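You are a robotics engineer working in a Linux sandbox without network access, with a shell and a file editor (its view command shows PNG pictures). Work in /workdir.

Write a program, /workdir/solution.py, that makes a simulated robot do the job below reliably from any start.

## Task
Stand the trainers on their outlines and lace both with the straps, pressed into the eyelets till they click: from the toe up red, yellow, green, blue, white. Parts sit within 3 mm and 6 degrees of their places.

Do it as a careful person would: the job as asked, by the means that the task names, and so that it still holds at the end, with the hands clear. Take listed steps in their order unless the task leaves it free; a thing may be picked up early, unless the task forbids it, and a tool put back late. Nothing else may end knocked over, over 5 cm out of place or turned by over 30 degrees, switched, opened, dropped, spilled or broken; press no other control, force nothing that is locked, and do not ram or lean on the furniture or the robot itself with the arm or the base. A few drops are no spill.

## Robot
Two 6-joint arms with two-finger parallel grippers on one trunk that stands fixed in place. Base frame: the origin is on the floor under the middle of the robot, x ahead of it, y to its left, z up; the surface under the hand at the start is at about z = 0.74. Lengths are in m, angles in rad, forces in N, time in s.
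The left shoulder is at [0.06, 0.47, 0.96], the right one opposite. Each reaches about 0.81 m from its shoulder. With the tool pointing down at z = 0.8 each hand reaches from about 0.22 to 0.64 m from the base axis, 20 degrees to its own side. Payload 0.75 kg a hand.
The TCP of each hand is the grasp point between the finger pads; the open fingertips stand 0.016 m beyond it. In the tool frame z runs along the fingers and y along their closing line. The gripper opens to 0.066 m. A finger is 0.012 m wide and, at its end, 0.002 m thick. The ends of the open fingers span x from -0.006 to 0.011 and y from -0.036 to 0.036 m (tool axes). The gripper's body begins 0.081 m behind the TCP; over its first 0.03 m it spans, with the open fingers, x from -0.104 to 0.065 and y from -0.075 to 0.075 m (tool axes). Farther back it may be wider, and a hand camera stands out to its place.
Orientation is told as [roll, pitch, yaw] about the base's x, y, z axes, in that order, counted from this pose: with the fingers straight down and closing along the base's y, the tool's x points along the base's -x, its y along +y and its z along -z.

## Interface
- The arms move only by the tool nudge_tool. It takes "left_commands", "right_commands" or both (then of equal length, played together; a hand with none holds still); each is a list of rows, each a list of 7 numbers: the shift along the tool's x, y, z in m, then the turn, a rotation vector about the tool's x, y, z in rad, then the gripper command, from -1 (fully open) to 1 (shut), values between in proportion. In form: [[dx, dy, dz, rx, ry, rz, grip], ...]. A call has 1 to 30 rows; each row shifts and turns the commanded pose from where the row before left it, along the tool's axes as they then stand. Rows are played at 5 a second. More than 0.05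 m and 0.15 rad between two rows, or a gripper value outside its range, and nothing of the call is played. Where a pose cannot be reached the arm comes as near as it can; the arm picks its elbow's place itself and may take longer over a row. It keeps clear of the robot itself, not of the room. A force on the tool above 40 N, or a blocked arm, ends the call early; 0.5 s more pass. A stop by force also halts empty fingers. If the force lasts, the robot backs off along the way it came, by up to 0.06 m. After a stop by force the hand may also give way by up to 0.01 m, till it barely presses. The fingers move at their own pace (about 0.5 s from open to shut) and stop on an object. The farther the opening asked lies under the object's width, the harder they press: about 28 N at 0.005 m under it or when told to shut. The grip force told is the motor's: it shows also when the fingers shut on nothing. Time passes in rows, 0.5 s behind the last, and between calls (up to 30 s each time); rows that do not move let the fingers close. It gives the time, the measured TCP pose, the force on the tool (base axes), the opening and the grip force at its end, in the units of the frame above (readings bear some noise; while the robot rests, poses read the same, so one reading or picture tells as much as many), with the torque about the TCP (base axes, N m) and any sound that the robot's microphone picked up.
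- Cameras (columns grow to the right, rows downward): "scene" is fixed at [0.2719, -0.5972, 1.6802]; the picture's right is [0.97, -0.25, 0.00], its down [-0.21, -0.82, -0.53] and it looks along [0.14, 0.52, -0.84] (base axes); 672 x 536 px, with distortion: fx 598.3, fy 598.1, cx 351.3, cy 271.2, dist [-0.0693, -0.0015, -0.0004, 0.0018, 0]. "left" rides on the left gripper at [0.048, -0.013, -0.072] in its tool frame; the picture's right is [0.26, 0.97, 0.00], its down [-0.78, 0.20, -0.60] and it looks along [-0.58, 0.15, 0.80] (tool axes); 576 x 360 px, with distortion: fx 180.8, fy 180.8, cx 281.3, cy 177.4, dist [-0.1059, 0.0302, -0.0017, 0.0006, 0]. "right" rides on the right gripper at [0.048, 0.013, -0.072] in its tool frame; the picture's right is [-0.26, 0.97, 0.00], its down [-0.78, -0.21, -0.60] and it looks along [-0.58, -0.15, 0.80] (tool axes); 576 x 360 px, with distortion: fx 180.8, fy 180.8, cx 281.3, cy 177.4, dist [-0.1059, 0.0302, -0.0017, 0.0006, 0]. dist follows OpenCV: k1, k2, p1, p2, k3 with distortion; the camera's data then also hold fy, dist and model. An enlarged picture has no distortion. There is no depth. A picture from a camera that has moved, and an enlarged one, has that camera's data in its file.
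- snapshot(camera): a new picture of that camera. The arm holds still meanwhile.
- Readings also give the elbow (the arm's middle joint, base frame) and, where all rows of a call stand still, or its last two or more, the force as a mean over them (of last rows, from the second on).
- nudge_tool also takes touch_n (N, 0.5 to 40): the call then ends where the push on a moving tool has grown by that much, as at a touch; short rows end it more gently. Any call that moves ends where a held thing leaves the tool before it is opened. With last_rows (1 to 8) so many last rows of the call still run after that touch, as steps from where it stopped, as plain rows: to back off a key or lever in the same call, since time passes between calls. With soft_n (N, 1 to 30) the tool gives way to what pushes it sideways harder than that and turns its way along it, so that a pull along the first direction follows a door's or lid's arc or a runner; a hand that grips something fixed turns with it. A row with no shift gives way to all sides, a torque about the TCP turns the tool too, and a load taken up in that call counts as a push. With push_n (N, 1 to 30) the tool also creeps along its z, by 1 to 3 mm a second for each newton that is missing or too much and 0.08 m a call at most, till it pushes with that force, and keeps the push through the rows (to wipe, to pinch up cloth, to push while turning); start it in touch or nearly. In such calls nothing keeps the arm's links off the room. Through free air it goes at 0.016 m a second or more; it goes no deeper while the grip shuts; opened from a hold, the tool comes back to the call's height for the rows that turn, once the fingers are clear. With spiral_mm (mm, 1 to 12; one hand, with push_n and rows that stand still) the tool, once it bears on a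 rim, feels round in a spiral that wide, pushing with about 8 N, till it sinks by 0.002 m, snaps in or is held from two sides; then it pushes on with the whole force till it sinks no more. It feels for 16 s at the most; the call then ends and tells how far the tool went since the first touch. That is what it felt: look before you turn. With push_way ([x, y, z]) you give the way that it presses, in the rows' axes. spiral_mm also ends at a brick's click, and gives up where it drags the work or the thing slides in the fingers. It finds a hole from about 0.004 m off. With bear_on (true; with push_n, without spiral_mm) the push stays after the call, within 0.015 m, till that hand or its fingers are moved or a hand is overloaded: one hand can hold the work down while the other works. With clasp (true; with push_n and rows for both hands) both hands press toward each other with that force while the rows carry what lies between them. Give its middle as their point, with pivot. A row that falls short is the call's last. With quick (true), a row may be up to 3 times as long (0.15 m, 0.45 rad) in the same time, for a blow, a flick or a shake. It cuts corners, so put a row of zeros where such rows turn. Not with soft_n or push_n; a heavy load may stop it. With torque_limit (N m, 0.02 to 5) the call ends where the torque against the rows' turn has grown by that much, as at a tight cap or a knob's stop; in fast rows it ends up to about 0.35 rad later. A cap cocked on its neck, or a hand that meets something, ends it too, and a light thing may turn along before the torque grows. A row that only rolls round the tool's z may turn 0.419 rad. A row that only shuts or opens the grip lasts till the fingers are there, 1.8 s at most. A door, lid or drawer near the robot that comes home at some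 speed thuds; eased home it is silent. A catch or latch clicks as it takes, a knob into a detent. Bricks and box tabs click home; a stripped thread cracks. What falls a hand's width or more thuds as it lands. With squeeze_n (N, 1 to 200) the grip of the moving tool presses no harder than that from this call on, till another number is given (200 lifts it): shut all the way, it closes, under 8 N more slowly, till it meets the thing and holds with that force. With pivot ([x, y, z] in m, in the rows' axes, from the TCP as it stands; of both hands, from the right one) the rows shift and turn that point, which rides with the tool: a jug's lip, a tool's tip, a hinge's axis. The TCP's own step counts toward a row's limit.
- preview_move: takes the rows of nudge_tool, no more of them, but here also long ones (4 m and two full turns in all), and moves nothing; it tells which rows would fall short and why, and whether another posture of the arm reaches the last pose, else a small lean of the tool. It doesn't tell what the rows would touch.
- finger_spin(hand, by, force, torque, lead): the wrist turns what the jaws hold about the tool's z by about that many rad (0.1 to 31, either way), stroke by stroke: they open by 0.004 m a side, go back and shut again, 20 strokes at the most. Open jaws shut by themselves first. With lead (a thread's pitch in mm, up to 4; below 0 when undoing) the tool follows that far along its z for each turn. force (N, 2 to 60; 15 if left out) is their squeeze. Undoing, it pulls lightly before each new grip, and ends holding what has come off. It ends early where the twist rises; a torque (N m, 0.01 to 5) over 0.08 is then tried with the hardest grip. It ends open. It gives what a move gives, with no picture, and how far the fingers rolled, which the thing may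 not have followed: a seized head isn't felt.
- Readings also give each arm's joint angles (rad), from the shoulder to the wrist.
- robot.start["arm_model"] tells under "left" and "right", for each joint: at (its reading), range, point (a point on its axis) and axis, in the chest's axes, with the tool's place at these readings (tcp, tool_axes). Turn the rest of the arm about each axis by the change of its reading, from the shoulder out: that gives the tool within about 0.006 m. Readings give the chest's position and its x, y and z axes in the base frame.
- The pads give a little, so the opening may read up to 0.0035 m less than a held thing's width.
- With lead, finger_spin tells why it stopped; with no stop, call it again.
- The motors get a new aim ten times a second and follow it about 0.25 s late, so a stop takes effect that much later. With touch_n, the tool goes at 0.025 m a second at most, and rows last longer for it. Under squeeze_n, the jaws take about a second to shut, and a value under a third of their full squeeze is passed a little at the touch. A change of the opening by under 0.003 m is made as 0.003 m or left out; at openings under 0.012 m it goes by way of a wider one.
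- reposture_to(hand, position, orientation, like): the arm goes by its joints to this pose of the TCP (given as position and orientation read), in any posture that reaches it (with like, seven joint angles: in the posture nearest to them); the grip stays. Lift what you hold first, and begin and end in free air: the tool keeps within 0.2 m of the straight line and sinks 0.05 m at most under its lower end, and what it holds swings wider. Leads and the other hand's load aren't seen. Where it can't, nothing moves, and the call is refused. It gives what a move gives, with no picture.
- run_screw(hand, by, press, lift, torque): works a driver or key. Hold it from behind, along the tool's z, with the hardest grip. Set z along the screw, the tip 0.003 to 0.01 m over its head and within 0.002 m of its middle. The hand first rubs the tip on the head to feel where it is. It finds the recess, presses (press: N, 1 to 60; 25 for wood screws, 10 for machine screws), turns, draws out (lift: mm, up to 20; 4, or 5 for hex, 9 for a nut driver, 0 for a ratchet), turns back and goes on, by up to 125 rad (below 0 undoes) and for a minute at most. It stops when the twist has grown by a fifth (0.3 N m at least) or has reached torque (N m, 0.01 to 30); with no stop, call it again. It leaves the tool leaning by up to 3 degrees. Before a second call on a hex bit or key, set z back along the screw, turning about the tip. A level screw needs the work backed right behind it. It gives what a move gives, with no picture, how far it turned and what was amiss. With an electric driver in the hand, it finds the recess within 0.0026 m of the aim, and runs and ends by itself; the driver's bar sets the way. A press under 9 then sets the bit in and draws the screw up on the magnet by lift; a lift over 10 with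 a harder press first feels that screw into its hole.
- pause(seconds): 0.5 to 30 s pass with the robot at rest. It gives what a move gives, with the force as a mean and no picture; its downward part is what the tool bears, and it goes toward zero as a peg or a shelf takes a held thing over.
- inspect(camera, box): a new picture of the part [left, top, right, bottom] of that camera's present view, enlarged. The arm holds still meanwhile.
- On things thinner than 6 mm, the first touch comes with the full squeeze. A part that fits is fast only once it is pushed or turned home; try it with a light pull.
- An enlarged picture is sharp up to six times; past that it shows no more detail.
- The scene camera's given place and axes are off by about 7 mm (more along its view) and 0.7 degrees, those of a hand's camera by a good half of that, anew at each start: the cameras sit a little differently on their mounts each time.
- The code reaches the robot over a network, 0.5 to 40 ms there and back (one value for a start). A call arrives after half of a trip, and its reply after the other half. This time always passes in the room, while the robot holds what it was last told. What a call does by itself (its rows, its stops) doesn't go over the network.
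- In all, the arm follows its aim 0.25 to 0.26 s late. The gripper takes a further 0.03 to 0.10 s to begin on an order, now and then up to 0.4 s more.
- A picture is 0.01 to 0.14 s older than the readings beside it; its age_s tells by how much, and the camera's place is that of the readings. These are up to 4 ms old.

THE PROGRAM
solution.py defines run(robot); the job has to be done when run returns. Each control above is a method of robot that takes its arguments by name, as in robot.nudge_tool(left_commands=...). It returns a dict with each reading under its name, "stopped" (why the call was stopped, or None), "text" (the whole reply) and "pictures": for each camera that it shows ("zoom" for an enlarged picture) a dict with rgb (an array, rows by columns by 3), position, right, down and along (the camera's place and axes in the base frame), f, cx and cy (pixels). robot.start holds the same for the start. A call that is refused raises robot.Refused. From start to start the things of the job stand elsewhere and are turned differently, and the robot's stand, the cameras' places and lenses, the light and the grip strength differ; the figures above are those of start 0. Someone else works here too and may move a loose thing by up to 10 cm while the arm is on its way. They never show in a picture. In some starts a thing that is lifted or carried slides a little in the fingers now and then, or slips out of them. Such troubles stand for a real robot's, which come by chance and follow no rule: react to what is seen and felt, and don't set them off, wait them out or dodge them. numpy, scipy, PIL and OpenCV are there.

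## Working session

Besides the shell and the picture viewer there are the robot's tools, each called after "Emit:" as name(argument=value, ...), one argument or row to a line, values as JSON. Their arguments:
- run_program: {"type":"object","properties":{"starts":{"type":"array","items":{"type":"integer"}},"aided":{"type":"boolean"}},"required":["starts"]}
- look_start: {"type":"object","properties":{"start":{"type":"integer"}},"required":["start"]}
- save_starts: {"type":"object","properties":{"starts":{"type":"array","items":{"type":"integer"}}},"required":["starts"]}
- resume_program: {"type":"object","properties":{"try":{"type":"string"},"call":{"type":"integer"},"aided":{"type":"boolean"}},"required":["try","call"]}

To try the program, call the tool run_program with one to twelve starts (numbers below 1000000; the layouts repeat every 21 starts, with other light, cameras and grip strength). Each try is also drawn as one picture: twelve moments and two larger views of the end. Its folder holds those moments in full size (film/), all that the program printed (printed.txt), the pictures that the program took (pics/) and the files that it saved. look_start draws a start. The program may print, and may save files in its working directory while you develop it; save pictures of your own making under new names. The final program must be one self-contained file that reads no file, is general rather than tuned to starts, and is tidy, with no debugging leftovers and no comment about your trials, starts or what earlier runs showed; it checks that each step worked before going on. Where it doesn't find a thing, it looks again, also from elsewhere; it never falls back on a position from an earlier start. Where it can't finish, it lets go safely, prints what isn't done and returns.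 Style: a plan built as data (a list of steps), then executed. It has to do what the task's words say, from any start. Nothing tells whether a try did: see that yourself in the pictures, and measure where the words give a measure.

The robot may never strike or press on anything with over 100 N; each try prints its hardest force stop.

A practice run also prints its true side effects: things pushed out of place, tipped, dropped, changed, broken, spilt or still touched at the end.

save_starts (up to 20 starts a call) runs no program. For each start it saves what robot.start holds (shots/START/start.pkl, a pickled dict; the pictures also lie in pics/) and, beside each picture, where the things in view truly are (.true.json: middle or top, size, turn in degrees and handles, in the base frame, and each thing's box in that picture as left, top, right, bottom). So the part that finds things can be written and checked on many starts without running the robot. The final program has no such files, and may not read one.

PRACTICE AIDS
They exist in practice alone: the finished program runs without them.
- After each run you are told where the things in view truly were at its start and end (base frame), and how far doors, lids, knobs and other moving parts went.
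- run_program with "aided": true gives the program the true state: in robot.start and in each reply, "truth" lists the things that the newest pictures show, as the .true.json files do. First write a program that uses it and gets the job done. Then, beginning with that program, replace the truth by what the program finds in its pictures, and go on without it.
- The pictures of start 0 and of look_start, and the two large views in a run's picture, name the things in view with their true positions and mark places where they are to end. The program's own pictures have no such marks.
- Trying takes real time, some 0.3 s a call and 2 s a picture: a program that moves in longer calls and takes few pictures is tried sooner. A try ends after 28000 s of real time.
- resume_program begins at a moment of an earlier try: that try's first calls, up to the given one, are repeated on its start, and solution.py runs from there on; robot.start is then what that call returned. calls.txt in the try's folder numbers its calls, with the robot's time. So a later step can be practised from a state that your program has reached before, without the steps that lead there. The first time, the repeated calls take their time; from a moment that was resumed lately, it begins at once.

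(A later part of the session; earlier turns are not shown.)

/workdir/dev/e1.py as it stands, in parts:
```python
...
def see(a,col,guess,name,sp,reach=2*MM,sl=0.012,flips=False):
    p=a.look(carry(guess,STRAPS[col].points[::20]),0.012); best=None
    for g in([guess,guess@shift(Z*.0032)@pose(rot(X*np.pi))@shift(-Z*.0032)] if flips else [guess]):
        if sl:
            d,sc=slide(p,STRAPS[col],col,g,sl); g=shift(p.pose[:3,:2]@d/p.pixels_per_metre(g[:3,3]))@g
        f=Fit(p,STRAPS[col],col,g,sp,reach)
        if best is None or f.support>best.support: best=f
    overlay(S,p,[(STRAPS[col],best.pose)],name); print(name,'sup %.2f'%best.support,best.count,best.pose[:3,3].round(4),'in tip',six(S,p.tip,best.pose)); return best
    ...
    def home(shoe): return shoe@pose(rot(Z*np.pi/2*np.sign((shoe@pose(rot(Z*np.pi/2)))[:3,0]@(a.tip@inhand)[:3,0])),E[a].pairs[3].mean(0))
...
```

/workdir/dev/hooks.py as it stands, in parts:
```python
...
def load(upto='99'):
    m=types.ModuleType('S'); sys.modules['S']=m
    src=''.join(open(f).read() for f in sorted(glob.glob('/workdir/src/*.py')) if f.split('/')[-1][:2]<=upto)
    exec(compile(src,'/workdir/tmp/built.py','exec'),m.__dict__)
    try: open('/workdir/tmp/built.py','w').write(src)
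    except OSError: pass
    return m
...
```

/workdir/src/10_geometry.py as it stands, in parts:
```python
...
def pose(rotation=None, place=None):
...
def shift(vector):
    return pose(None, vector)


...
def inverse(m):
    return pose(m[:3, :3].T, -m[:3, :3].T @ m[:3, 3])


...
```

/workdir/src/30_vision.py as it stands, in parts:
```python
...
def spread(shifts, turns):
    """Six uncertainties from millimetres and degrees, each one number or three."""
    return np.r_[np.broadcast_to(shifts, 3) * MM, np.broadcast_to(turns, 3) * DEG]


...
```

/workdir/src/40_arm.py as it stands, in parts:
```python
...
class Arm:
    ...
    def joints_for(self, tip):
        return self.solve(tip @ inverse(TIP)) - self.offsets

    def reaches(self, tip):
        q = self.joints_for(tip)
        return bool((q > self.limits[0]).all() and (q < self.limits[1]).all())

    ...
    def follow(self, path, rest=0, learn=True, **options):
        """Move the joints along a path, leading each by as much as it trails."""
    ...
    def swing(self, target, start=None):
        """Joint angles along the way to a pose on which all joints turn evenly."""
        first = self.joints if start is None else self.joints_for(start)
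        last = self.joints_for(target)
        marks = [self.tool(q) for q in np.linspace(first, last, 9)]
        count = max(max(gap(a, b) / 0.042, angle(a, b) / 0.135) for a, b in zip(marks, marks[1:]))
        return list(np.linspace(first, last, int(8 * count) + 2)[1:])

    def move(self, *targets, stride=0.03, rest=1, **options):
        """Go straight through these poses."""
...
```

```bash
cd /workdir && cat src/40_arm.py src/50_calibration.py dev/hooks.py dev/e1.py
```

```text
# -------------------------------------------------------------------- arms

MOVING_JOINTS = [0, 1, 3, 4, 5, 6]
ROW_SHIFT, ROW_TURN, MOST_ROWS = 0.048, 0.145, 30


class Arm:
    """One arm: its kinematics, its calibration and what it was last told.

    Poses are true poses of the tip.  The joints' readings are off by constant
    angles, which are learned from pictures; they also trail their aim by a
    sag plus friction, which is learned from every free move.
    """

    def __init__(self, robot, name):
        self.robot, self.name = robot, name
        self.side = 1 if name == "left" else -1
        start = robot.start
        model = start["arm_model"][name]
        points = np.array(model["point"]) + start["chest position"]
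        self.shoulder = points[1]
        ends = [points[1], points[3], points[5], np.add(model["tcp"], start["chest position"])]
        self.links = np.linalg.norm(np.diff(ends, axis=0), axis=1)
        upper = points[3] - points[1]
        self.crank = np.arctan2(np.hypot(*upper[:2]), upper[2]) - model["at"][1]
        self.limits = np.array(model["range"])[MOVING_JOINTS].T + [[0.08], [-0.08]]
        self.limits[0, 2] = self.crank + 0.3
        self.limits[0, 4] = 0.25
        self.offsets = np.zeros(6)
        self.note(start)
        self.aim = self.joints.copy()
        self.grip = -1.0
        self.lens = start["pictures"][name]
        self.told_mount = inverse(self.tool(self.joints)) @ camera_pose(self.lens)
        self.mount = inverse(TIP) @ self.told_mount
        self.lag = np.array([[0, -8, 0, 0, 0, 0], [3, 17, 9, 6, 5, 5]]).T * 1e-3
        self.lag_doubt = np.array([np.diag([s, s / 2]) ** 2 for s in self.lag[:, 1]])

    def tool(self, q):
        turn = rot(Z * q[0])
        forearm = turn @ rot(Y * (q[1] + q[2]))
        hand = forearm @ rot(Z * q[3]) @ rot(Y * q[4]) @ rot(Z * q[5])
        ways = np.c_[turn @ rot(Y * (q[1] + self.crank))[:, 2], forearm[:, 2], hand[:, 2]]
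        return pose(hand, self.shoulder + ways @ self.links)

    def solve(self, tool):
        """Joint angles for a pose of the tool; the arm stretches toward what is too far."""
        upper, fore, hand = self.links
        wrist = tool[:3, 3] - hand * tool[:3, 2] - self.shoulder
        bend = np.arccos(np.clip((wrist @ wrist - upper ** 2 - fore ** 2) / (2 * upper * fore), -1, 1))
        lean = (np.arctan2(np.hypot(*wrist[:2]), wrist[2])
                - np.arctan2(fore * np.sin(bend), upper + fore * np.cos(bend)))
        waist = np.arctan2(wrist[1], wrist[0])
        r = (rot(Z * waist) @ rot(Y * (lean + bend))).T @ tool[:3, :3]
        return np.array([waist, lean - self.crank, bend + self.crank, np.arctan2(r[1, 2], r[0, 2]),
                         np.arccos(np.clip(r[2, 2], -1, 1)), np.arctan2(r[2, 1], -r[2, 0])])

    def tip_at(self, joints):
        return self.tool(joints + self.offsets) @ TIP

    @property
    def tip(self):
        return self.tip_at(self.joints)

    def joints_for(self, tip):
        return self.solve(tip @ inverse(TIP)) - self.offsets

    def reaches(self, tip):
        q = self.joints_for(tip)
        return bool((q > self.limits[0]).all() and (q < self.limits[1]).all())

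    def note(self, reply):
        turn = Rotation.from_euler("xyz", reply[self.name + "_orientation"]).as_matrix()
        self.joints = self.solve(pose(turn @ np.diag([-1.0, 1, -1]), reply[self.name + "_position"]))
        self.opening = reply[self.name + "_gripper_width"]
        self.force = np.array(reply[self.name + "_contact_force"])
        self.reply = reply

    def set_opening(self, opening):
        """Choose the opening that the next rows ask for."""
        self.grip = float(np.clip(1 - 2 * opening / FULL_OPENING, -1, 1))

    def rows_to(self, aims):
        """Rows that lead the commanded pose through these joint angles."""
        rows, last = [], self.aim
        for aim in aims:
            six = between(self.tool(last), self.tool(aim))
            parts = max(np.linalg.norm(six[:3]) / ROW_SHIFT, np.linalg.norm(six[3:]) / ROW_TURN)
            if parts > 1:
                self.aim, before = last, self.aim
                rows += self.rows_to(np.linspace(last, aim, int(parts) + 2)[1:])
                self.aim = before
            else:
                rows.append([*map(float, six), self.grip])
            last = aim
        return rows

    def play(self, aims, **options):
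        """Send the arm through these aims and return the last reply."""
        rows = self.rows_to(aims)
        for first in range(0, len(rows), MOST_ROWS):
            reply = self.robot.nudge_tool(
                **{self.name + "_commands": rows[first:first + MOST_ROWS]}, **options)
            self.note(reply)
            if reply["stopped"]:
                self.aim = self.joints + self.lag[:, 0]
                return reply
        self.aim = np.array(aims[-1])
        return reply

    def follow(self, path, rest=0, learn=True, **options):
        """Move the joints along a path, leading each by as much as it trails."""
        start, last, aims = self.joints, self.joints, []
        for q in path:
            way = np.where(abs(q - last) * len(path) > [4e-4, 4e-4, 6e-4, 3e-3, 1e-3, 3e-3],
                           np.sign(q - last), 0)
            aims.append(np.clip(q + self.lag[:, 0] + way * self.lag[:, 1],
                                *(self.limits + [[-0.06], [0.06]])))
            pace, last = abs(q - last), q
        reply = self.play(aims + aims[-1:] * rest, **options)
        if learn and not reply["stopped"]:
            self.learn_lag(way, pace * 0.5 ** rest, self.joints - start, path[-1] - start)
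        return reply

    def learn_lag(self, way, pace, moved, wanted):
        travel = np.linalg.norm(moved)
        for j in range(6):
            size = self.lag[j, 1]
            self.lag_doubt[j] += np.diag([0.12 + min(travel, 1) * 0.6, 0.06 + min(travel, 1) * 0.2]) ** 2 * size ** 2
            if way[j]:
                trail = self.aim[j] - self.joints[j]
                if abs(wanted[j]) > 1e-3 and moved[j] / wanted[j] < 0.25:
                    trail += way[j] * 0.12 * size
                h = np.array([1, way[j]])
                gain = self.lag_doubt[j] @ h / (h @ self.lag_doubt[j] @ h + (5e-4 + 0.1 * pace[j]) ** 2)
                self.lag[j] += gain * (trail - h @ self.lag[j])
                self.lag_doubt[j] -= np.outer(gain, h @ self.lag_doubt[j])
                self.lag[j, 1] = np.clip(self.lag[j, 1], 1.5e-3, 0.03)

    def line(self, target, stride=0.03, start=None):
        """Joint angles along the straight way to a pose."""
        start = self.tip if start is None else start
        six = between(start, target)
        count = int(max(np.linalg.norm(six[:3]) / stride, np.linalg.norm(six[3:]) / 0.13)) + 1
        return [self.joints_for(start @ step(six * k / count)) for k in range(1, count + 1)]

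    def swing(self, target, start=None):
        """Joint angles along the way to a pose on which all joints turn evenly."""
        first = self.joints if start is None else self.joints_for(start)
        last = self.joints_for(target)
        marks = [self.tool(q) for q in np.linspace(first, last, 9)]
        count = max(max(gap(a, b) / 0.042, angle(a, b) / 0.135) for a, b in zip(marks, marks[1:]))
        return list(np.linspace(first, last, int(8 * count) + 2)[1:])

    def move(self, *targets, stride=0.03, rest=1, **options):
        """Go straight through these poses."""
        path, start = [], self.tip
        for target in targets:
            if not self.reaches(target):
                raise Failed(f"the {self.name} arm cannot reach there")
            path += self.line(target, stride, start)
            start = target
        return self.follow(path, rest, **options)

    def settle(self, target, within=0.5 * MM, tries=5):
        """Close in on a pose by the readings."""
        for _ in range(tries):
            now = self.tip
            straight = angle(now, target) < 0.9 * DEG
            if straight and gap(now, target) < within:
                return True
            if straight:
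                slope = np.array([self.tip_at(self.joints + d)[:3, 3] - now[:3, 3]
                                  for d in np.eye(6)[:3] * 1e-4]).T / 1e-4
                goal = self.joints + np.r_[np.linalg.solve(slope, target[:3, 3] - now[:3, 3]), 0, 0, 0]
                if angle(self.tip_at(goal), target) > 0.9 * DEG:
                    goal = self.joints_for(target)
            else:
                goal = self.joints_for(target)
            self.follow([goal], rest=1)
        return gap(self.tip, target) < within

    def hold_still(self):
        return self.joints + self.lag[:, 0]

    def work_fingers(self, opening, **options):
        """Open or shut without moving."""
        self.set_opening(opening)
        return self.play([self.aim], **options)

    def viewpoint(self, point, way, distance, across, lead=14 * DEG):
        """The pose from which the camera sees a point along a way, clear of the fingers."""
        turn = frame(way, across, point)[:3, :3] @ rot(Y * lead)
        return pose(turn, point - way * distance - turn @ self.mount[:3, 3])

    def look(self, points, margin=0.01):
        """An enlarged picture of these points from the hand's camera."""
        data = enlarge(self.robot, self.name, self.lens, self.tip @ self.mount, points, margin)
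        joints = self.solve(camera_pose(data) @ inverse(self.told_mount))
        picture = Picture(data, self.tip_at(joints) @ self.mount, joints)
        picture.tip = self.tip_at(joints)
        picture.hide(finger_solid(self.opening, 0.045), picture.tip)
        return picture


def enlarge(robot, camera, lens, where, points, margin):
    """The camera's data and enlarged picture for a box round these points."""
    local = carry(inverse(where), np.reshape(points, (-1, 3)))
    local = np.vstack([local + margin * d for d in (X, -X, Y, -Y)])
    local[:, 2] = np.maximum(local[:, 2], np.linalg.norm(local[:, :2], axis=1) / 2)
    matrix = np.array([[lens["f"], 0, lens["cx"]], [0, lens.get("fy", lens["f"]), lens["cy"]], [0, 0, 1]])
    uv = cv2.projectPoints(local, np.zeros(3), np.zeros(3), matrix,
                           np.asarray(lens.get("dist", np.zeros(5)), float))[0].reshape(-1, 2)
    size = np.array(lens["rgb"].shape[1::-1])
    low, high = np.clip(uv.min(0), 0, size), np.clip(uv.max(0), 0, size)
    half = size / 2 * np.clip(((high - low) / size).max(), 1 / 6, 1)
    middle = np.clip((low + high) / 2, half, size - half)
    box = [int(round(v)) for v in (*(middle - half), *(middle + half))]
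    return robot.inspect(camera=camera, box=box)["pictures"]["zoom"]


def together(*moves):
    """Lead both arms through their paths at once; each move is (arm, path)."""
    plans = {arm: [q + arm.lag[:, 0] for q in path] for arm, path in moves}
    rows = {arm: arm.rows_to(aims) for arm, aims in plans.items()}
    count = max(map(len, rows.values())) + 2
    for arm in rows:
        rows[arm] += [[0.0] * 6 + [arm.grip]] * (count - len(rows[arm]))
    for first in range(0, count, MOST_ROWS):
        reply = arm.robot.nudge_tool(**{arm.name + "_commands": rows[arm][first:first + MOST_ROWS]
                                        for arm in rows})
        for arm in rows:
            arm.note(reply)
            arm.aim = arm.hold_still() if reply["stopped"] else plans[arm][-1]
        if reply["stopped"]:
            raise Failed("a move was stopped: " + str(reply["stopped"]))


# ------------------------------------------------------------- calibration

def find_fingers(arm):
    """Learn where the camera sits by the fingertips in its picture; False if unclear."""
    fingers = finger_solid(arm.opening)
    ends = np.array([lump[:4].mean(0) for lump in fingers.lumps])
    picture = arm.look(carry(arm.tip, ends), 0.016)
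    picture.hidden[:] = 0
    rows, columns = np.mgrid[:picture.size[1], :picture.size[0]]
    seen = []
    for lump, uv in zip(fingers.lumps, picture.project(carry(picture.tip, ends))):
        near = np.hypot(columns - uv[0], rows - uv[1]) < 0.1 * picture.f
        seen.append(uv + slide(picture, Solid([lump]), "finger", picture.tip, 0.012, near)[0])
    off = least_squares(lambda d: (picture.project(carry(picture.tip, ends + d)) - seen).ravel(),
                        np.zeros(3), x_scale=MM).x
    fit = Fit(picture, fingers, "finger", picture.tip @ shift(off), spread(10, 0.4), 2 * MM)
    if fit.support < 0.6 or gap(fit.pose, picture.tip) > 0.015:
        return False
    arm.mount = inverse(fit.pose) @ picture.pose
    return True


def learn_offsets(arm, fits):
    """Learn the joints' offsets from views of a trainer on the table; return its pose."""
    views = [(fit.picture.joints, inverse(fit.picture.pose) @ fit.pose) for fit in fits]
    first, middle = fits[0].pose, shift(0.1 * Z)

    def residuals(x):
        stands = flat(*x[6:10]) @ middle
        misses = [between(stands, arm.tool(q + x[:6]) @ TIP @ arm.mount @ step(x[10:]) @ seen @ middle)
                  / spread(0.6, 0.25) for q, seen in views]
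        return np.r_[np.ravel(misses), x[:6] / (1.7 * DEG), (x[8] - TABLE) / MM, x[10:] / spread(0.5, 0.25)]

    x = np.r_[arm.offsets, first[:2, 3], TABLE, yaw_of(first), np.zeros(6)]
    x = least_squares(residuals, x, x_scale=0.01, loss="soft_l1").x
    arm.offsets = x[:6]
    return flat(*x[6:10])


"""development hooks: save pictures with overlays, log moves"""
import sys,glob,types,pickle,time,cv2,numpy as np
np.set_printoptions(precision=4,suppress=True,linewidth=200)
def load(upto='99'):
    m=types.ModuleType('S'); sys.modules['S']=m
    src=''.join(open(f).read() for f in sorted(glob.glob('/workdir/src/*.py')) if f.split('/')[-1][:2]<=upto)
    exec(compile(src,'/workdir/tmp/built.py','exec'),m.__dict__)
    try: open('/workdir/tmp/built.py','w').write(src)
    except OSError: pass
    return m
N=[0]
def overlay(S,pic,items,name,save=True):
    im=pic.rgb[...,::-1].copy()
    for shape,where in items:
        P,n=shape.outline(pic,where)
        uv=pic.project(S.carry(where,P))
        for u in uv[pic.shows(uv)]: cv2.circle(im,tuple((u*8).astype(int)),5,(255,0,255),-1,cv2.LINE_AA,3)
    N[0]+=1
    if save: cv2.imwrite(f'o{N[0]:03d}_{name}.jpg',im,[1,90])
    return im
def six(S,a,b):
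    d=S.between(a,b); return f'{(d[:3]*1e3).round(1)} {np.degrees(d[3:]).round(1)}'
def truthT(S,t,flip=1):
    R=S.rot(S.Z*np.radians(t['yaw']))@(S.rot(S.X*flip*np.pi/2) if t['tilt']>45 else np.eye(3))
    return S.pose(R,np.array(t['centre'])-R@[0,0,.0032])
import sys; sys.path.insert(0,'/workdir/dev')
from hooks import *
S=load(); globals().update({k:v for k,v in S.__dict__.items() if not k.startswith('__')})
def calib(robot):
    arms=[Arm(robot,'left'),Arm(robot,'right')]; tr={t['name']:t for t in robot.start['truth']}
    together(*[(a,a.swing(frame(-Z,Y,[0.28,a.side*0.25,0.9]))) for a in arms])
    for a in arms: m=a.mount; print('fingers',find_fingers(a),six(S,m,a.mount))
    c={a:np.r_[tr['washed right trainer' if a.side>0 else 'washed left trainer']['centre'][:2],0.84] for a in arms}; E={a:Eyelets(a.side>0) for a in arms}; F={a:[] for a in arms}
    for tilt,az,dist in[(22,15,.2),(45,-15,.2),(50,55,.2)]:
        together(*[(a,a.swing(a.viewpoint(c[a],downward(tilt*DEG,-a.side*az*DEG),dist,heading((90-a.side*az)*DEG),17*DEG))) for a in arms])
        for a in arms:
            p=a.look(c[a],0.06); g=find_eyelets(p,E[a],TABLE,c[a])
            if g is None: print('no eyelets'); overlay(S,p,[],'no'); continue
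            f=Fit(p,E[a],'white',g,spread(10,5),1.0*MM); print('eye',f.support,f.count,f.pose[:3,3]); F[a].append(f); overlay(S,p,[(E[a],f.pose)],'eye')
    sh={}
    for a in arms: sh[a]=learn_offsets(a,F[a]); print(np.degrees(a.offsets).round(2),sh[a][:3,3],np.degrees(yaw_of(sh[a])))
    return arms,E,sh
def see(a,col,guess,name,sp,reach=2*MM,sl=0.012,flips=False):
    p=a.look(carry(guess,STRAPS[col].points[::20]),0.012); best=None
    for g in([guess,guess@shift(Z*.0032)@pose(rot(X*np.pi))@shift(-Z*.0032)] if flips else [guess]):
        if sl:
            d,sc=slide(p,STRAPS[col],col,g,sl); g=shift(p.pose[:3,:2]@d/p.pixels_per_metre(g[:3,3]))@g
        f=Fit(p,STRAPS[col],col,g,sp,reach)
        if best is None or f.support>best.support: best=f
    overlay(S,p,[(STRAPS[col],best.pose)],name); print(name,'sup %.2f'%best.support,best.count,best.pose[:3,3].round(4),'in tip',six(S,p.tip,best.pose)); return best
def st(a,tag,tg=None): print(tag,'t',a.reply['t'],'w',a.opening,a.reply[a.name+'_finger_force'],'F',a.force,six(S,tg,a.tip) if tg is not None else a.tip[:3,3],a.reply['stopped'] or '',a.reply.get('sound',''))
def run(robot):
    (L,R),E,sh=calib(robot); a=R
    together((L,L.swing(frame(-Z,Y,[0.25,0.4,1.0]))),(R,R.swing(frame(-Z,Y,[0.36,-0.2,0.93]))))
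    t=[t for t in robot.start['truth'] if t['name'].startswith('blue') and t['centre'][1]<0][0]; col='blue'
    g=truthT(S,t); a.move(frame(-Z,Y,g[:3,3]+[0.02,0,0.06]))
    f=see(a,col,g,'top',spread(10,[.7,10,.7]),flips=True); s=f.pose
    # top grasp
    y=s[:3,2]*np.sign(s[1,2]); tg=frame(-Z,y,carry(s,BLOCK)-Z*0.0030); a.set_opening(0.026)
    a.move(shift(Z*0.02)@tg); st(a,'above',shift(Z*0.02)@tg)
    a.move(tg,stride=0.008); st(a,'down',tg); a.settle(tg,0.8*MM); st(a,'settled',tg)
    a.work_fingers(0); st(a,'shut',tg); inhand=inverse(a.tip)@s
    a.move(shift(Z*0.04)@tg); st(a,'lift'); f=see(a,col,a.tip@inhand,'held',spread(3,5),sl=0); inhand=inverse(f.picture.tip)@f.pose
    goal=frame(-X,np.sign(s[2,1])*Z,[0.36,-0.23,TABLE+0.0055]); tg=goal@inverse(inhand)
    a.move(shift(Z*0.03)@tg); a.move(tg,stride=0.008); st(a,'put',tg); a.work_fingers(0.022); a.move(shift(Z*0.04)@tg)
    s=shift(-Z*MM)@goal
    def grasp(s): return frame(downward(45*DEG,np.arctan2(-s[1,2],-s[0,2])),s[:3,0]*np.sign(s[1,0]),carry(s,[0,0,0.0125])+Z*0.0002)
    a.set_opening(0.024); tg=grasp(s); a.move(shift(Z*0.02)@tg@shift(-Z*0.015))
    s=see(a,col,s,'pre',spread(10,[.7,10,.7])).pose; tg=grasp(s)
    a.move(shift(Z*0.006)@tg@shift(-Z*0.005)); s=see(a,col,s,'pre2',spread(10,[.7,10,.7]),sl=0).pose; tg=grasp(s)
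    a.move(tg,stride=0.004); st(a,'down',tg); a.settle(tg,0.4*MM); st(a,'settled',tg); s=see(a,col,s,'at',spread(10,[.7,10,.7]),sl=0).pose
    a.work_fingers(0); st(a,'shut',tg); s=see(a,col,s,'shut',spread(3,10),sl=0).pose; inhand=inverse(a.tip)@s
    a.move(shift(Z*0.05)@tg); st(a,'lift'); f=see(a,col,a.tip@inhand,'held',spread(3,10),sl=0); inhand=inverse(f.picture.tip)@f.pose
    robot.pause(seconds=3); f=see(a,col,a.tip@inhand,'held2',spread(3,10),sl=0); inhand=inverse(f.picture.tip)@f.pose
    # insertion
    a.move(shift(Z*0.13)@tg); shoe=sh[a]
    def home(shoe): return shoe@pose(rot(Z*np.pi/2*np.sign((shoe@pose(rot(Z*np.pi/2)))[:3,0]@(a.tip@inhand)[:3,0])),E[a].pairs[3].mean(0))
    tg=shift(Z*0.025)@home(shoe)@inverse(inhand); print('reach',a.reaches(tg)); a.move(tg)
    for hgt in(0.013,0.0115,0.006,0.002):
        p=a.look(np.r_[carry(shoe,E[a].points[2:]),carry(a.tip@inhand,STRAPS[col].points[::20])],0.006)
        f=Fit(p,STRAPS[col],col,p.tip@inhand,spread(2,5),1.5*MM); inhand=inverse(p.tip)@f.pose; p.hide(STRAPS[col],f.pose)
        e=Fit(p,E[a],'white',shoe,spread(3,1),1.5*MM); shoe=e.pose; p.hidden[:]=0; overlay(S,p,[(E[a],shoe),(STRAPS[col],f.pose)],'ins')
        print('sup',f.support,e.support,'strap rel home',six(S,home(shoe),f.pose),'inhand',six(S,np.eye(4),inhand))
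        tg=shift(Z*hgt)@home(shoe)@inverse(inhand); a.move(tg,stride=0.004,learn=hgt>0.01); st(a,'ins',tg)
        if hgt>0.01: a.settle(tg,0.4*MM); st(a,'set',tg)
    for d in(0,4,8,12,16,22,28):
        r=a.move(shift(-Z*d*MM)@home(shoe)@inverse(inhand),learn=False); st(a,f'push{d}',home(shoe)@inverse(inhand))
        if 'click' in r['text'] or r['stopped']: print(r['text'][-400:]); break
    see(a,col,home(shoe),'pushed',spread(3,10),sl=0)
    a.follow([a.joints],learn=False); a.work_fingers(0.024); a.move(a.tip@shift(-Z*0.03)); f=see(a,col,home(shoe),'end',spread(3,10),sl=0); print(six(S,home(shoe),f.pose))
```

```bash
cd /workdir && cat runs/010_start0/printed.txt; ls runs/010_start0; cat tmp/mont.py; cat solution.py
```

```text
fingers True [-0.7  1.9  2. ] [-0.1  0.   0.2]
fingers True [-4.1 -3.3 -3.2] [ 0.1 -0.1 -0. ]
eye 1.0 280 [0.5939 0.1775 0.7385]
eye 1.0 280 [ 0.5586 -0.247   0.7378]
eye 0.9920634920634921 250 [0.5935 0.1718 0.7426]
eye 1.0 280 [ 0.5626 -0.2507  0.7361]
eye 0.32142857142857145 90 [0.6023 0.1814 0.744 ]
eye 1.0 277 [ 0.56   -0.2405  0.7376]
[ 0.   -2.21  3.78 -0.32 -0.38  1.89] [0.5799 0.1725 0.7404] -7.8634575777904665
[-0.    0.02 -0.25 -0.25 -1.49 -1.18] [ 0.5721 -0.2424  0.7402] -0.2279677970761426
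top sup 1.00 189 [ 0.3474 -0.1537  0.7436] in tip [13.9 -0.1 61.9] [-89.9   4.2  -4.1]
above t 19.2 w 0.026 0.1 F [-1.6 -3.7  4.4] [ 0.1 -1.1  1.3] [ 0.2  0.1 -0.2]  
down t 20.6 w 0.026 0.0 F [-1.3 -3.3  5.3] [-0.4 -1.2 -0.2] [ 0.1 -0.1 -0.2]  
settled t 21.5 w 0.026 0.0 F [-10.2 -13.2   3.3] [-0.3  0.3 -0.1] [ 0.1 -0.4 -0.5]  
shut t 22.5 w 0.0099 27.9 F [-10.3 -12.3   4.4] [-0.9  0.2 -0.2] [ 0.2 -0.4 -0.5]  
lift t 23.6 w 0.0099 28.1 F [-0.8 -0.4 -9.5] [ 0.3448 -0.144   0.7779]  
held sup 0.94 144 [ 0.3459 -0.1538  0.7804] in tip [-0.  -9.9 -2.4] [-89.2  -0.6  -0.4]
put t 28.4 w 0.0099 27.9 F [4.  2.1 6.5] [-0.7  3.5  0.4] [-0.1 -0.1  0.1]  
pre sup 0.99 271 [ 0.3562 -0.2306  0.7458] in tip [ 5.   4.  33.6] [-100.7  101.6  -43.8]
pre2 sup 0.98 238 [ 0.3566 -0.2302  0.7452] in tip [-3.5 -0.1 18.8] [-100.8  100.8  -41.8]
down t 37.2 w 0.0248 0.1 F [-5.8 -7.3  9.4] [-0.4 -0.4 -0.2] [0.5 0.1 0.1]  
settled t 39.2 w 0.0248 0.0 F [-2.6 -4.6  5.9] [-0.2 -0.1 -0.2] [0.6 0.  0.3]  
at sup 0.93 126 [ 0.3569 -0.2308  0.7455] in tip [-8.8 -0.3  8.8] [-101.   101.2  -42.2]
shut t 40.3 w 0.015 28.1 F [-2.1 -1.5  4.2] [-0.1 -0.  -0.2] [0.6 0.1 0.1]  
shut sup 0.88 110 [ 0.3574 -0.2304  0.7458] in tip [-9.4 -0.1  8.8] [-101.5  101.2  -42. ]
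lift t 41.6 w 0.015 28.3 F [  3.9   9.6 -10.8] [ 0.3463 -0.2293  0.7987]  
held sup 0.87 110 [ 0.3587 -0.2291  0.799 ] in tip [-8.7 -0.2  7.9] [-102.4  102.5  -42.7]
held2 sup 0.77 96 [ 0.3585 -0.23    0.7992] in tip [-8.7 -0.4  7.8] [-102.6  103.   -43.5]
reach False
Traceback (most recent call last):
  File "/workdir/dev/e1.py", line 53, in run
    tg=shift(Z*0.025)@home(shoe)@inverse(inhand); print('reach',a.reaches(tg)); a.move(tg)
                                                                                ~~~~~~^^^^
  File "/workdir/tmp/built.py", line 585, in move
    raise Failed(f"the {self.name} arm cannot reach there")
S.Failed: the right arm cannot reach there
calls.txt
film
film.png
o001_eye.jpg
o002_eye.jpg
o003_eye.jpg
o004_eye.jpg
o005_eye.jpg
o006_eye.jpg
o007_top.jpg
o008_held.jpg
o009_pre.jpg
o010_pre2.jpg
o011_at.jpg
o012_shut.jpg
o013_held.jpg
o014_held2.jpg
pics
printed.txt
solution.py
import sys,cv2,numpy as np
def mont(files,out,cols=2,scale=1.0):
    ims=[cv2.imread(f) if isinstance(f,str) else f for f in files]
    ims=[cv2.resize(i,None,fx=scale,fy=scale,interpolation=cv2.INTER_AREA if scale<1 else cv2.INTER_CUBIC) for i in ims]
    h=max(i.shape[0] for i in ims);w=max(i.shape[1] for i in ims)
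    rows=(len(ims)+cols-1)//cols
    M=np.zeros((rows*h,cols*w,3),np.uint8)
    for k,i in enumerate(ims):
        M[k//cols*h:k//cols*h+i.shape[0],k%cols*w:k%cols*w+i.shape[1]]=i
    cv2.imwrite(out,M)
if __name__=='__main__':
    mont(sys.argv[4:],sys.argv[1],int(sys.argv[2]),float(sys.argv[3]))
import sys; sys.path.insert(0,'/workdir/dev')
from e1 import run
```

View /workdir/start0/pics/000_scene.png

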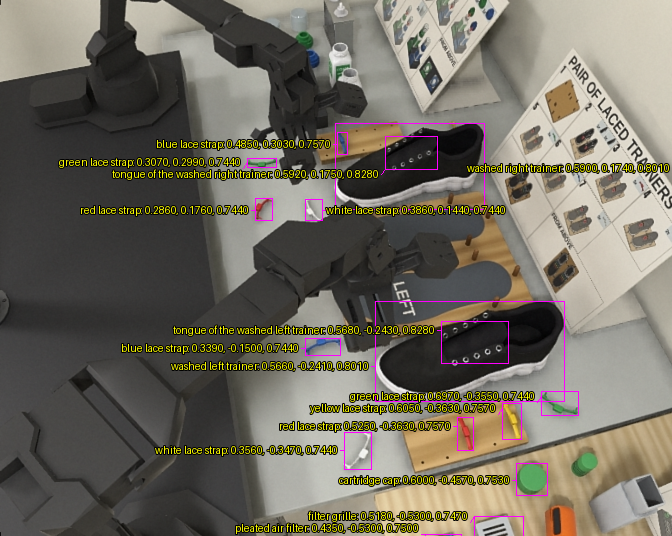

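```bash
cd /workdir && python tmp/mont.py tmp/m.jpg 3 0.8 runs/010_start0/o00[4578]*.jpg runs/010_start0/o010*.jpg runs/010_start0/o011*.jpg runs/010_start0/o012*.jpg runs/010_start0/o013*.jpg runs/010_start0/o014*.jpg
```

```text
(no output)
```

View /workdir/tmp/m.jpg

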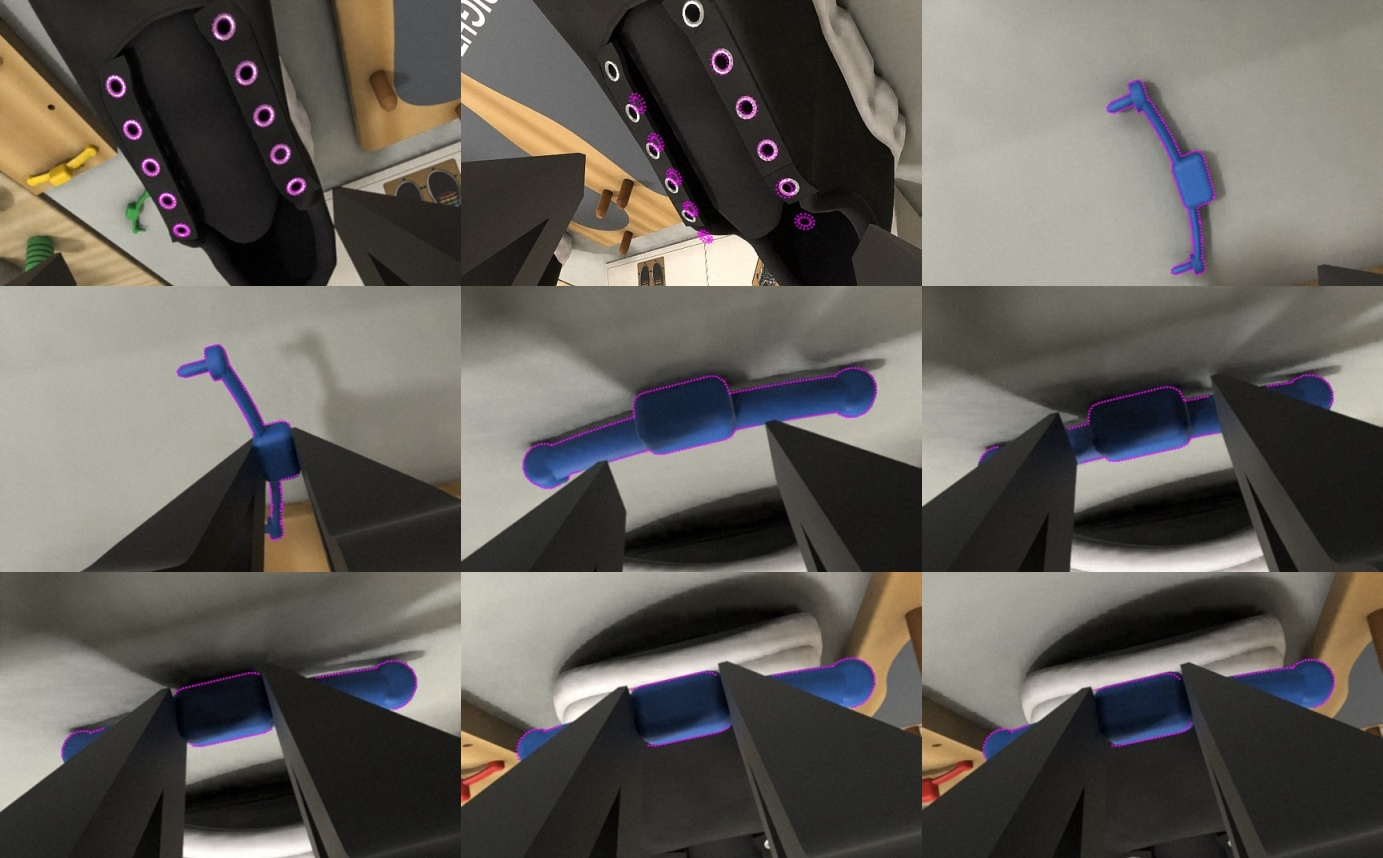

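```bash
cd /workdir && python - <<'E'
import pickle
s=pickle.load(open('shots/0/start.pkl','rb'))
print(s['arm_model']['right']['range']); print(s.keys())
E
python - <<'E'
s=open('/workdir/dev/e1.py').read()
s=s.replace("print('eye',f.support,f.count,f.pose[:3,3]); F[a].append(f);","print('eye',f.support,f.count,f.pose[:3,3]); F[a]+=[f]*int(f.support>.7);")
s=s.replace("a.move(shift(Z*0.13)@tg); shoe=sh[a]","a.move(shift(Z*0.16)@tg); shoe=sh[a]")
s=s.replace("    def home(shoe): return shoe@pose(rot(Z*np.pi/2*np.sign((shoe@pose(rot(Z*np.pi/2)))[:3,0]@(a.tip@inhand)[:3,0])),E[a].pairs[3].mean(0))\n",
"    def home(shoe): return max([shoe@pose(rot(Z*np.pi/2*k),E[a].pairs[3].mean(0)) for k in(1,-1)],key=lambda h:(h@inverse(inhand))[0,2])\n")
s=s.replace("print('reach',a.reaches(tg)); a.move(tg)","print('reach',a.reaches(tg),a.joints_for(tg),a.joints); a.follow(a.swing(shift([-.03,0,.03])@tg),1); a.move(tg)")
s=s.replace("    robot.pause(seconds=3); f=see(a,col,a.tip@inhand,'held2',spread(3,10),sl=0); inhand=inverse(f.picture.tip)@f.pose\n","")
s=s.replace("print(r['text'][-400:]); break","print(r['text'][-600:],list(r)); break")
open('/workdir/dev/e1.py','w').write(s)
E
```

```text
[[-3.05433, 3.05433], [-1.81514, 1.22173], [0.0, 0.0], [0.03491, 3.10669], [-3.05433, 3.05433], [-1.8326, 2.19911], [-3.05433, 3.05433]]
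dict_keys(['stopped', 'text', 't', 'left_position', 'left_orientation', 'left_contact_force', 'left_moment', 'left_gripper_width', 'left_finger_force', 'left_joint angles', 'left_elbow', 'right_position', 'right_orientation', 'right_contact_force', 'right_moment', 'right_gripper_width', 'right_finger_force', 'right_joint angles', 'right_elbow', 'chest position', 'chest axes', 'pictures', 'arm_model'])
```

Emit:
run_program(
  starts=[0],
  aided=true,
)

```text
start 0: the program ran to its end; ended at 82 s after 77 calls; force stops 0; side effects: none; picture: runs/011_start0/film.png
truly, at the start (base frame, m): washed left trainer middle [0.566, -0.241, 0.801], turned 89.0 degrees; washed right trainer middle [0.59, 0.174, 0.801], turned 87.0 degrees; red lace strap middle [0.525, -0.363, 0.757], turned -90.0 degrees; yellow lace strap middle [0.605, -0.363, 0.757], turned -90.0 degrees; green lace strap middle [0.697, -0.355, 0.744], turned -44.0 degrees; blue lace strap middle [0.339, -0.15, 0.744], turned -175.0 degrees; white lace strap middle [0.356, -0.347, 0.744], turned 43.0 degrees; red lace strap middle [0.286, 0.176, 0.744], turned -124.0 degrees; green lace strap middle [0.307, 0.299, 0.744], turned -9.0 degrees; blue lace strap middle [0.485, 0.303, 0.757], turned -90.0 degrees; white lace strap middle [0.386, 0.144, 0.744], turned -74.0 degrees; tongue of the washed left trainer middle [0.568, -0.243, 0.828], turned to -0.0 degrees (shut 0.0, open 50.0); tongue of the washed right trainer middle [0.592, 0.175, 0.828], turned to -0.0 degrees (shut 0.0, open 50.0); pleated air filter middle [0.435, -0.53, 0.75], turned -90.0 degrees; cartridge cap middle [0.6, -0.457, 0.753], turned -90.0 degrees; filter grille middle [0.518, -0.53, 0.747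], turned -90.0 degrees
truly, at the end (base frame, m): washed left trainer middle [0.574, -0.235, 0.801], turned 89.0 degrees; washed right trainer middle [0.59, 0.174, 0.801], turned 87.0 degrees; red lace strap middle [0.525, -0.363, 0.757], turned -90.0 degrees; yellow lace strap middle [0.605, -0.363, 0.757], turned -90.0 degrees; green lace strap middle [0.697, -0.355, 0.744], turned -44.0 degrees; blue lace strap middle [0.588, -0.238, 0.851], turned 89.0 degrees; white lace strap middle [0.356, -0.347, 0.744], turned 43.0 degrees; red lace strap middle [0.286, 0.176, 0.744], turned -124.0 degrees; green lace strap middle [0.307, 0.299, 0.744], turned -9.0 degrees; blue lace strap middle [0.485, 0.303, 0.757], turned -90.0 degrees; white lace strap middle [0.386, 0.144, 0.744], turned -74.0 degrees; tongue of the washed left trainer middle [0.576, -0.237, 0.828], turned to -0.0 degrees (shut 0.0, open 50.0); cartridge cap middle [0.6, -0.457, 0.753], turned -90.0 degrees; scent cartridge middle [0.685, -0.46, 0.765], turned -90.0 degrees; shoe nozzle middle [0.613, -0.534, 0.774], turned -110.0 degrees; filter grille middle [0.518, -0.53, 0.747], turned -90.0 degrees
truly, parts that move: tongue of the washed left trainer turns from 0 (shut) to 50 (open) degrees: -0 at the start, -0 to -0 on the way, -0 at the end; tongue of the washed right trainer turns from 0 (shut) to 50 (open) degrees: -0 at the start, -0 to -0 on the way, -0 at the end
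[-101.3  100.3  -41.5]
down t 40.9 w 0.0248 0.1 F [-4.8 -7.6  9.3] [ 0.  -0.9 -0. ] [-0.  -0.  -0.5]  
settled t 45.6 w 0.0248 0.1 F [  5.1   7.6 -13.8] [-1.3  0.4 -0.9] [-0.1 -0.3 -0.7]  
at sup 0.92 144 [ 0.3593 -0.2308  0.7455] in tip [-7.6  0.1 10.1] [-101.6  101.1  -41.9]
shut t 46.7 w 0.0147 27.6 F [ 4.8  5.7 -6.9] [-0.7  0.  -1.6] [ 0.1 -0.3 -0.7]  
shut sup 0.92 147 [ 0.3588 -0.2318  0.7458] in tip [-7.6 -0.  10.2] [-101.9  101.   -42.5]
lift t 48.0 w 0.0147 27.7 F [  6.   10.8 -11.4] [ 0.3456 -0.2306  0.7962]  
held sup 0.76 123 [ 0.3577 -0.2304  0.7949] in tip [-7.3 -0.   9.5] [-101.8  101.   -42. ]
reach True [ 0.5428  0.4545  1.7107 -0.9389  0.4766 -1.8232] [ 1.0525 -0.0286  2.3399 -1.1301  0.766   1.9051]
sup 0.5571428571428572 0.9710144927536232 strap rel home [ 1.  -0.2 24.2] [-0.   1.2 -0.4] inhand [-6.7  0.2  9.2] [-102.3  101.4  -43.7]
ins t 58.1 w 0.0147 27.8 F [-0.3  2.3  5. ] [-1.7  0.4  1.4] [ 0.  -0.  -0.1]  
set t 62.9 w 0.0147 28.2 F [15.2  8.2 -5.2] [ 0.6 -0.2 -0.1] [ 0.4  0.5 -0.3]  
sup 0.5748031496062992 0.975 strap rel home [ 3.6 -2.1 14.3] [-0.9 -0.1  0.6] inhand [-6.7  0.1  9.5] [-102.4  101.6  -43.3]
ins t 64.2 w 0.0147 28.0 F [-13.7  -8.9   2.8] [ 0.3 -2.8 -0.2] [ 0.4  0.1 -0.2]  
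set t 69.0 w 0.0147 28.4 F [-13.2  -5.5   3.6] [-1.   1.1  0.8] [ 0.2 -0.4 -0.3]  
sup 0.627906976744186 1.0 strap rel home [ 2.1 -1.3 10.9] [-0.1  0.3  0.4] inhand [-6.6  0.2  9.5] [-102.5  102.1  -43. ]
ins t 70.3 w 0.0147 27.9 F [-2.  -2.7  6.4] [ 3.3  0.6 -1.5] [ 0.   0.4 -0.1]  
sup 0.625 0.9577464788732394 strap rel home [ 2.1 -1.8 10. ] [-0.3  0.6 -0.4] inhand [-6.6  0.2  9.4] [-102.4  102.1  -43.7]
ins t 71.6 w 0.0147 27.5 F [1.7 2.3 6.2] [ 0.6  1.2 -0.8] [-0.   0.1 -0.2]  
push0 t 72.5 w 0.0147 27.4 F [-7.5 -7.4  5.9] [ 2.1  1.1 -1.8] [-0.1  0.2  0.1]  
push4 t 73.5 w 0.0147 27.9 F [-0.2 -0.7  8.8] [ 3.1 -0.  -0.1] [0.1 1.1 0.3]  
push8 t 74.5 w 0.0147 28.0 F [-2.3 -0.9 11. ] [2.3 0.3 0.3] [ 0.2  1.  -0.2]  
push12 t 75.5 w 0.0147 28.3 F [-12.8  -7.   15.4] [ 2.5 -0.1  1. ] [ 0.3  1.4 -0.2]  
push16 t 76.4 w 0.0147 27.5 F [-6.9 -5.  17.2] [ 3.6 -1.   1.9] [ 0.3  1.7 -0.1]  
push22 t 77.4 w 0.015 27.6 F [-5.3 -1.7 19.9] [ 4.3 -1.6  3.3] [0.5 2.3 0.2]  
push28 t 78.3 w 0.015 28.4 F [-7.6 -2.6 23.6] [ 5.5 -2.   4.3] [0.7 2.9 0.1]  
pushed sup 0.19 19 [ 0.5876 -0.2401  0.8463] in tip [-14.5   3.9   4. ] [-92.3  99.4 -53.6]
end sup 0.12 31 [ 0.5876 -0.2412  0.8481] in tip [-10.7   6.9  32.9] [-96.8  98.2 -56.8]
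[0.4 0.6 1.3] [ 6.1  5.3 -1. ]
```

```bash
cd /workdir && head -c -1900 runs/011_start0/printed.txt; ls runs/011_start0; python tmp/mont.py tmp/m.jpg 3 0.8 runs/011_start0/o01[4-9]*.jpg
```

```text
fingers True [-0.7  1.9  2. ] [-0.1  0.   0.2]
fingers True [-4.1 -3.3 -3.2] [ 0.1 -0.1 -0. ]
eye 0.9964285714285714 279 [0.5939 0.1775 0.7385]
eye 1.0 280 [ 0.5585 -0.2472  0.7378]
eye 0.9801587301587301 247 [0.5937 0.1719 0.7425]
eye 1.0 280 [ 0.5625 -0.2506  0.7361]
eye 0.33214285714285713 93 [0.6025 0.1811 0.744 ]
eye 1.0 277 [ 0.56   -0.2404  0.7376]
[-0.    0.14 -0.58 -1.89  0.68  2.06] [0.5849 0.166  0.7399] -5.1589640674732
[ 0.    0.01 -0.24 -0.22 -1.49 -1.25] [ 0.5719 -0.2422  0.7402] -0.1620078552724336
top sup 0.99 190 [ 0.3471 -0.1536  0.7443] in tip [14.2  0.2 61.1] [-89.8   4.3  -4.4]
above t 18.9 w 0.026 0.0 F [3.2 3.2 5.8] [-1.2  0.  -0.5] [ 0.1 -0.3 -0.5]  
down t 20.2 w 0.026 0.1 F [3.1 3.3 5.8] [ 0.2 -2.  -0.8] [-0.  -0.2  0.1]  
settled t 25.1 w 0.026 0.0 F [ 9.8 12.4 -6.6] [-0.5  0.9 -0.2] [-0.  -0.1 -0.1]  
shut t 26.0 w 0.0099 28.3 F [5.4 6.6 0.2] [-0.3  0.8 -0.1] [-0.  -0.1  0.1]  
lift t 27.2 w 0.0099 28.2 F [-1.9 -1.9 -9.8] [ 0.3457 -0.1463  0.7791]  
held sup 0.96 148 [ 0.3472 -0.1562  0.7815] in tip [-0.5 -9.9 -1.9] [-89.1  -0.6  -0.8]
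put t 32.2 w 0.0099 28.0 F [-5.6 -4.7  6.1] [0.6 2.5 0.1] [-0.3  0.3  0.3]  
pre sup 0.99 266 [ 0.3585 -0.2318  0.7458] in tip [ 5.3  3.1 36. ] [-101.2  100.7  -42.6]
pre2 sup 0.97 231 [ 0.3587 -0.2318  0.7456] in tip [-3.   2.1 17.7] [-101.3  100.3  -41.5]
down t 40.9 w 0.0248 0.1 F [-4.8 -7.6  9.3] [ 0.  -0.9 -0. ] [-0.  -0.  -0.5]  
settled t 45.6 w 0.0248 0.1 F [  5.1   7.6 -13.8] [-1.3  0.4 -0.9] [-0.1 -0.3 -0.7]  
at sup 0.92 144 [ 0.3593 -0.2308  0.7455] in tip [-7.6  0.1 10.1] [-101.6  101.1  -41.9]
shut t 46.7 w 0.0147 27.6 F [ 4.8  5.7 -6.9] [-0.7  0.  -1.6] [ 0.1 -0.3 -0.7]  
shut sup 0.92 147 [ 0.3588 -0.2318  0.7458] in tip [-7.6 -0.  10.2] [-101.9  101.   -42.5]
lift t 48.0 w 0.0147 27.7 F [  6.   10.8 -11.4] [ 0.3456 -0.2306  0.7962]  
held sup 0.76 123 [ 0.3577 -0.2304  0.7949] in tip [-7.3 -0.   9.5] [-101.calls.txt
film
film.png
o001_eye.jpg
o002_eye.jpg
o003_eye.jpg
o004_eye.jpg
o005_eye.jpg
o006_eye.jpg
o007_top.jpg
o008_held.jpg
o009_pre.jpg
o010_pre2.jpg
o011_at.jpg
o012_shut.jpg
o013_held.jpg
o014_ins.jpg
o015_ins.jpg
o016_ins.jpg
o017_ins.jpg
o018_pushed.jpg
o019_end.jpg
pics
printed.txt
solution.py
```

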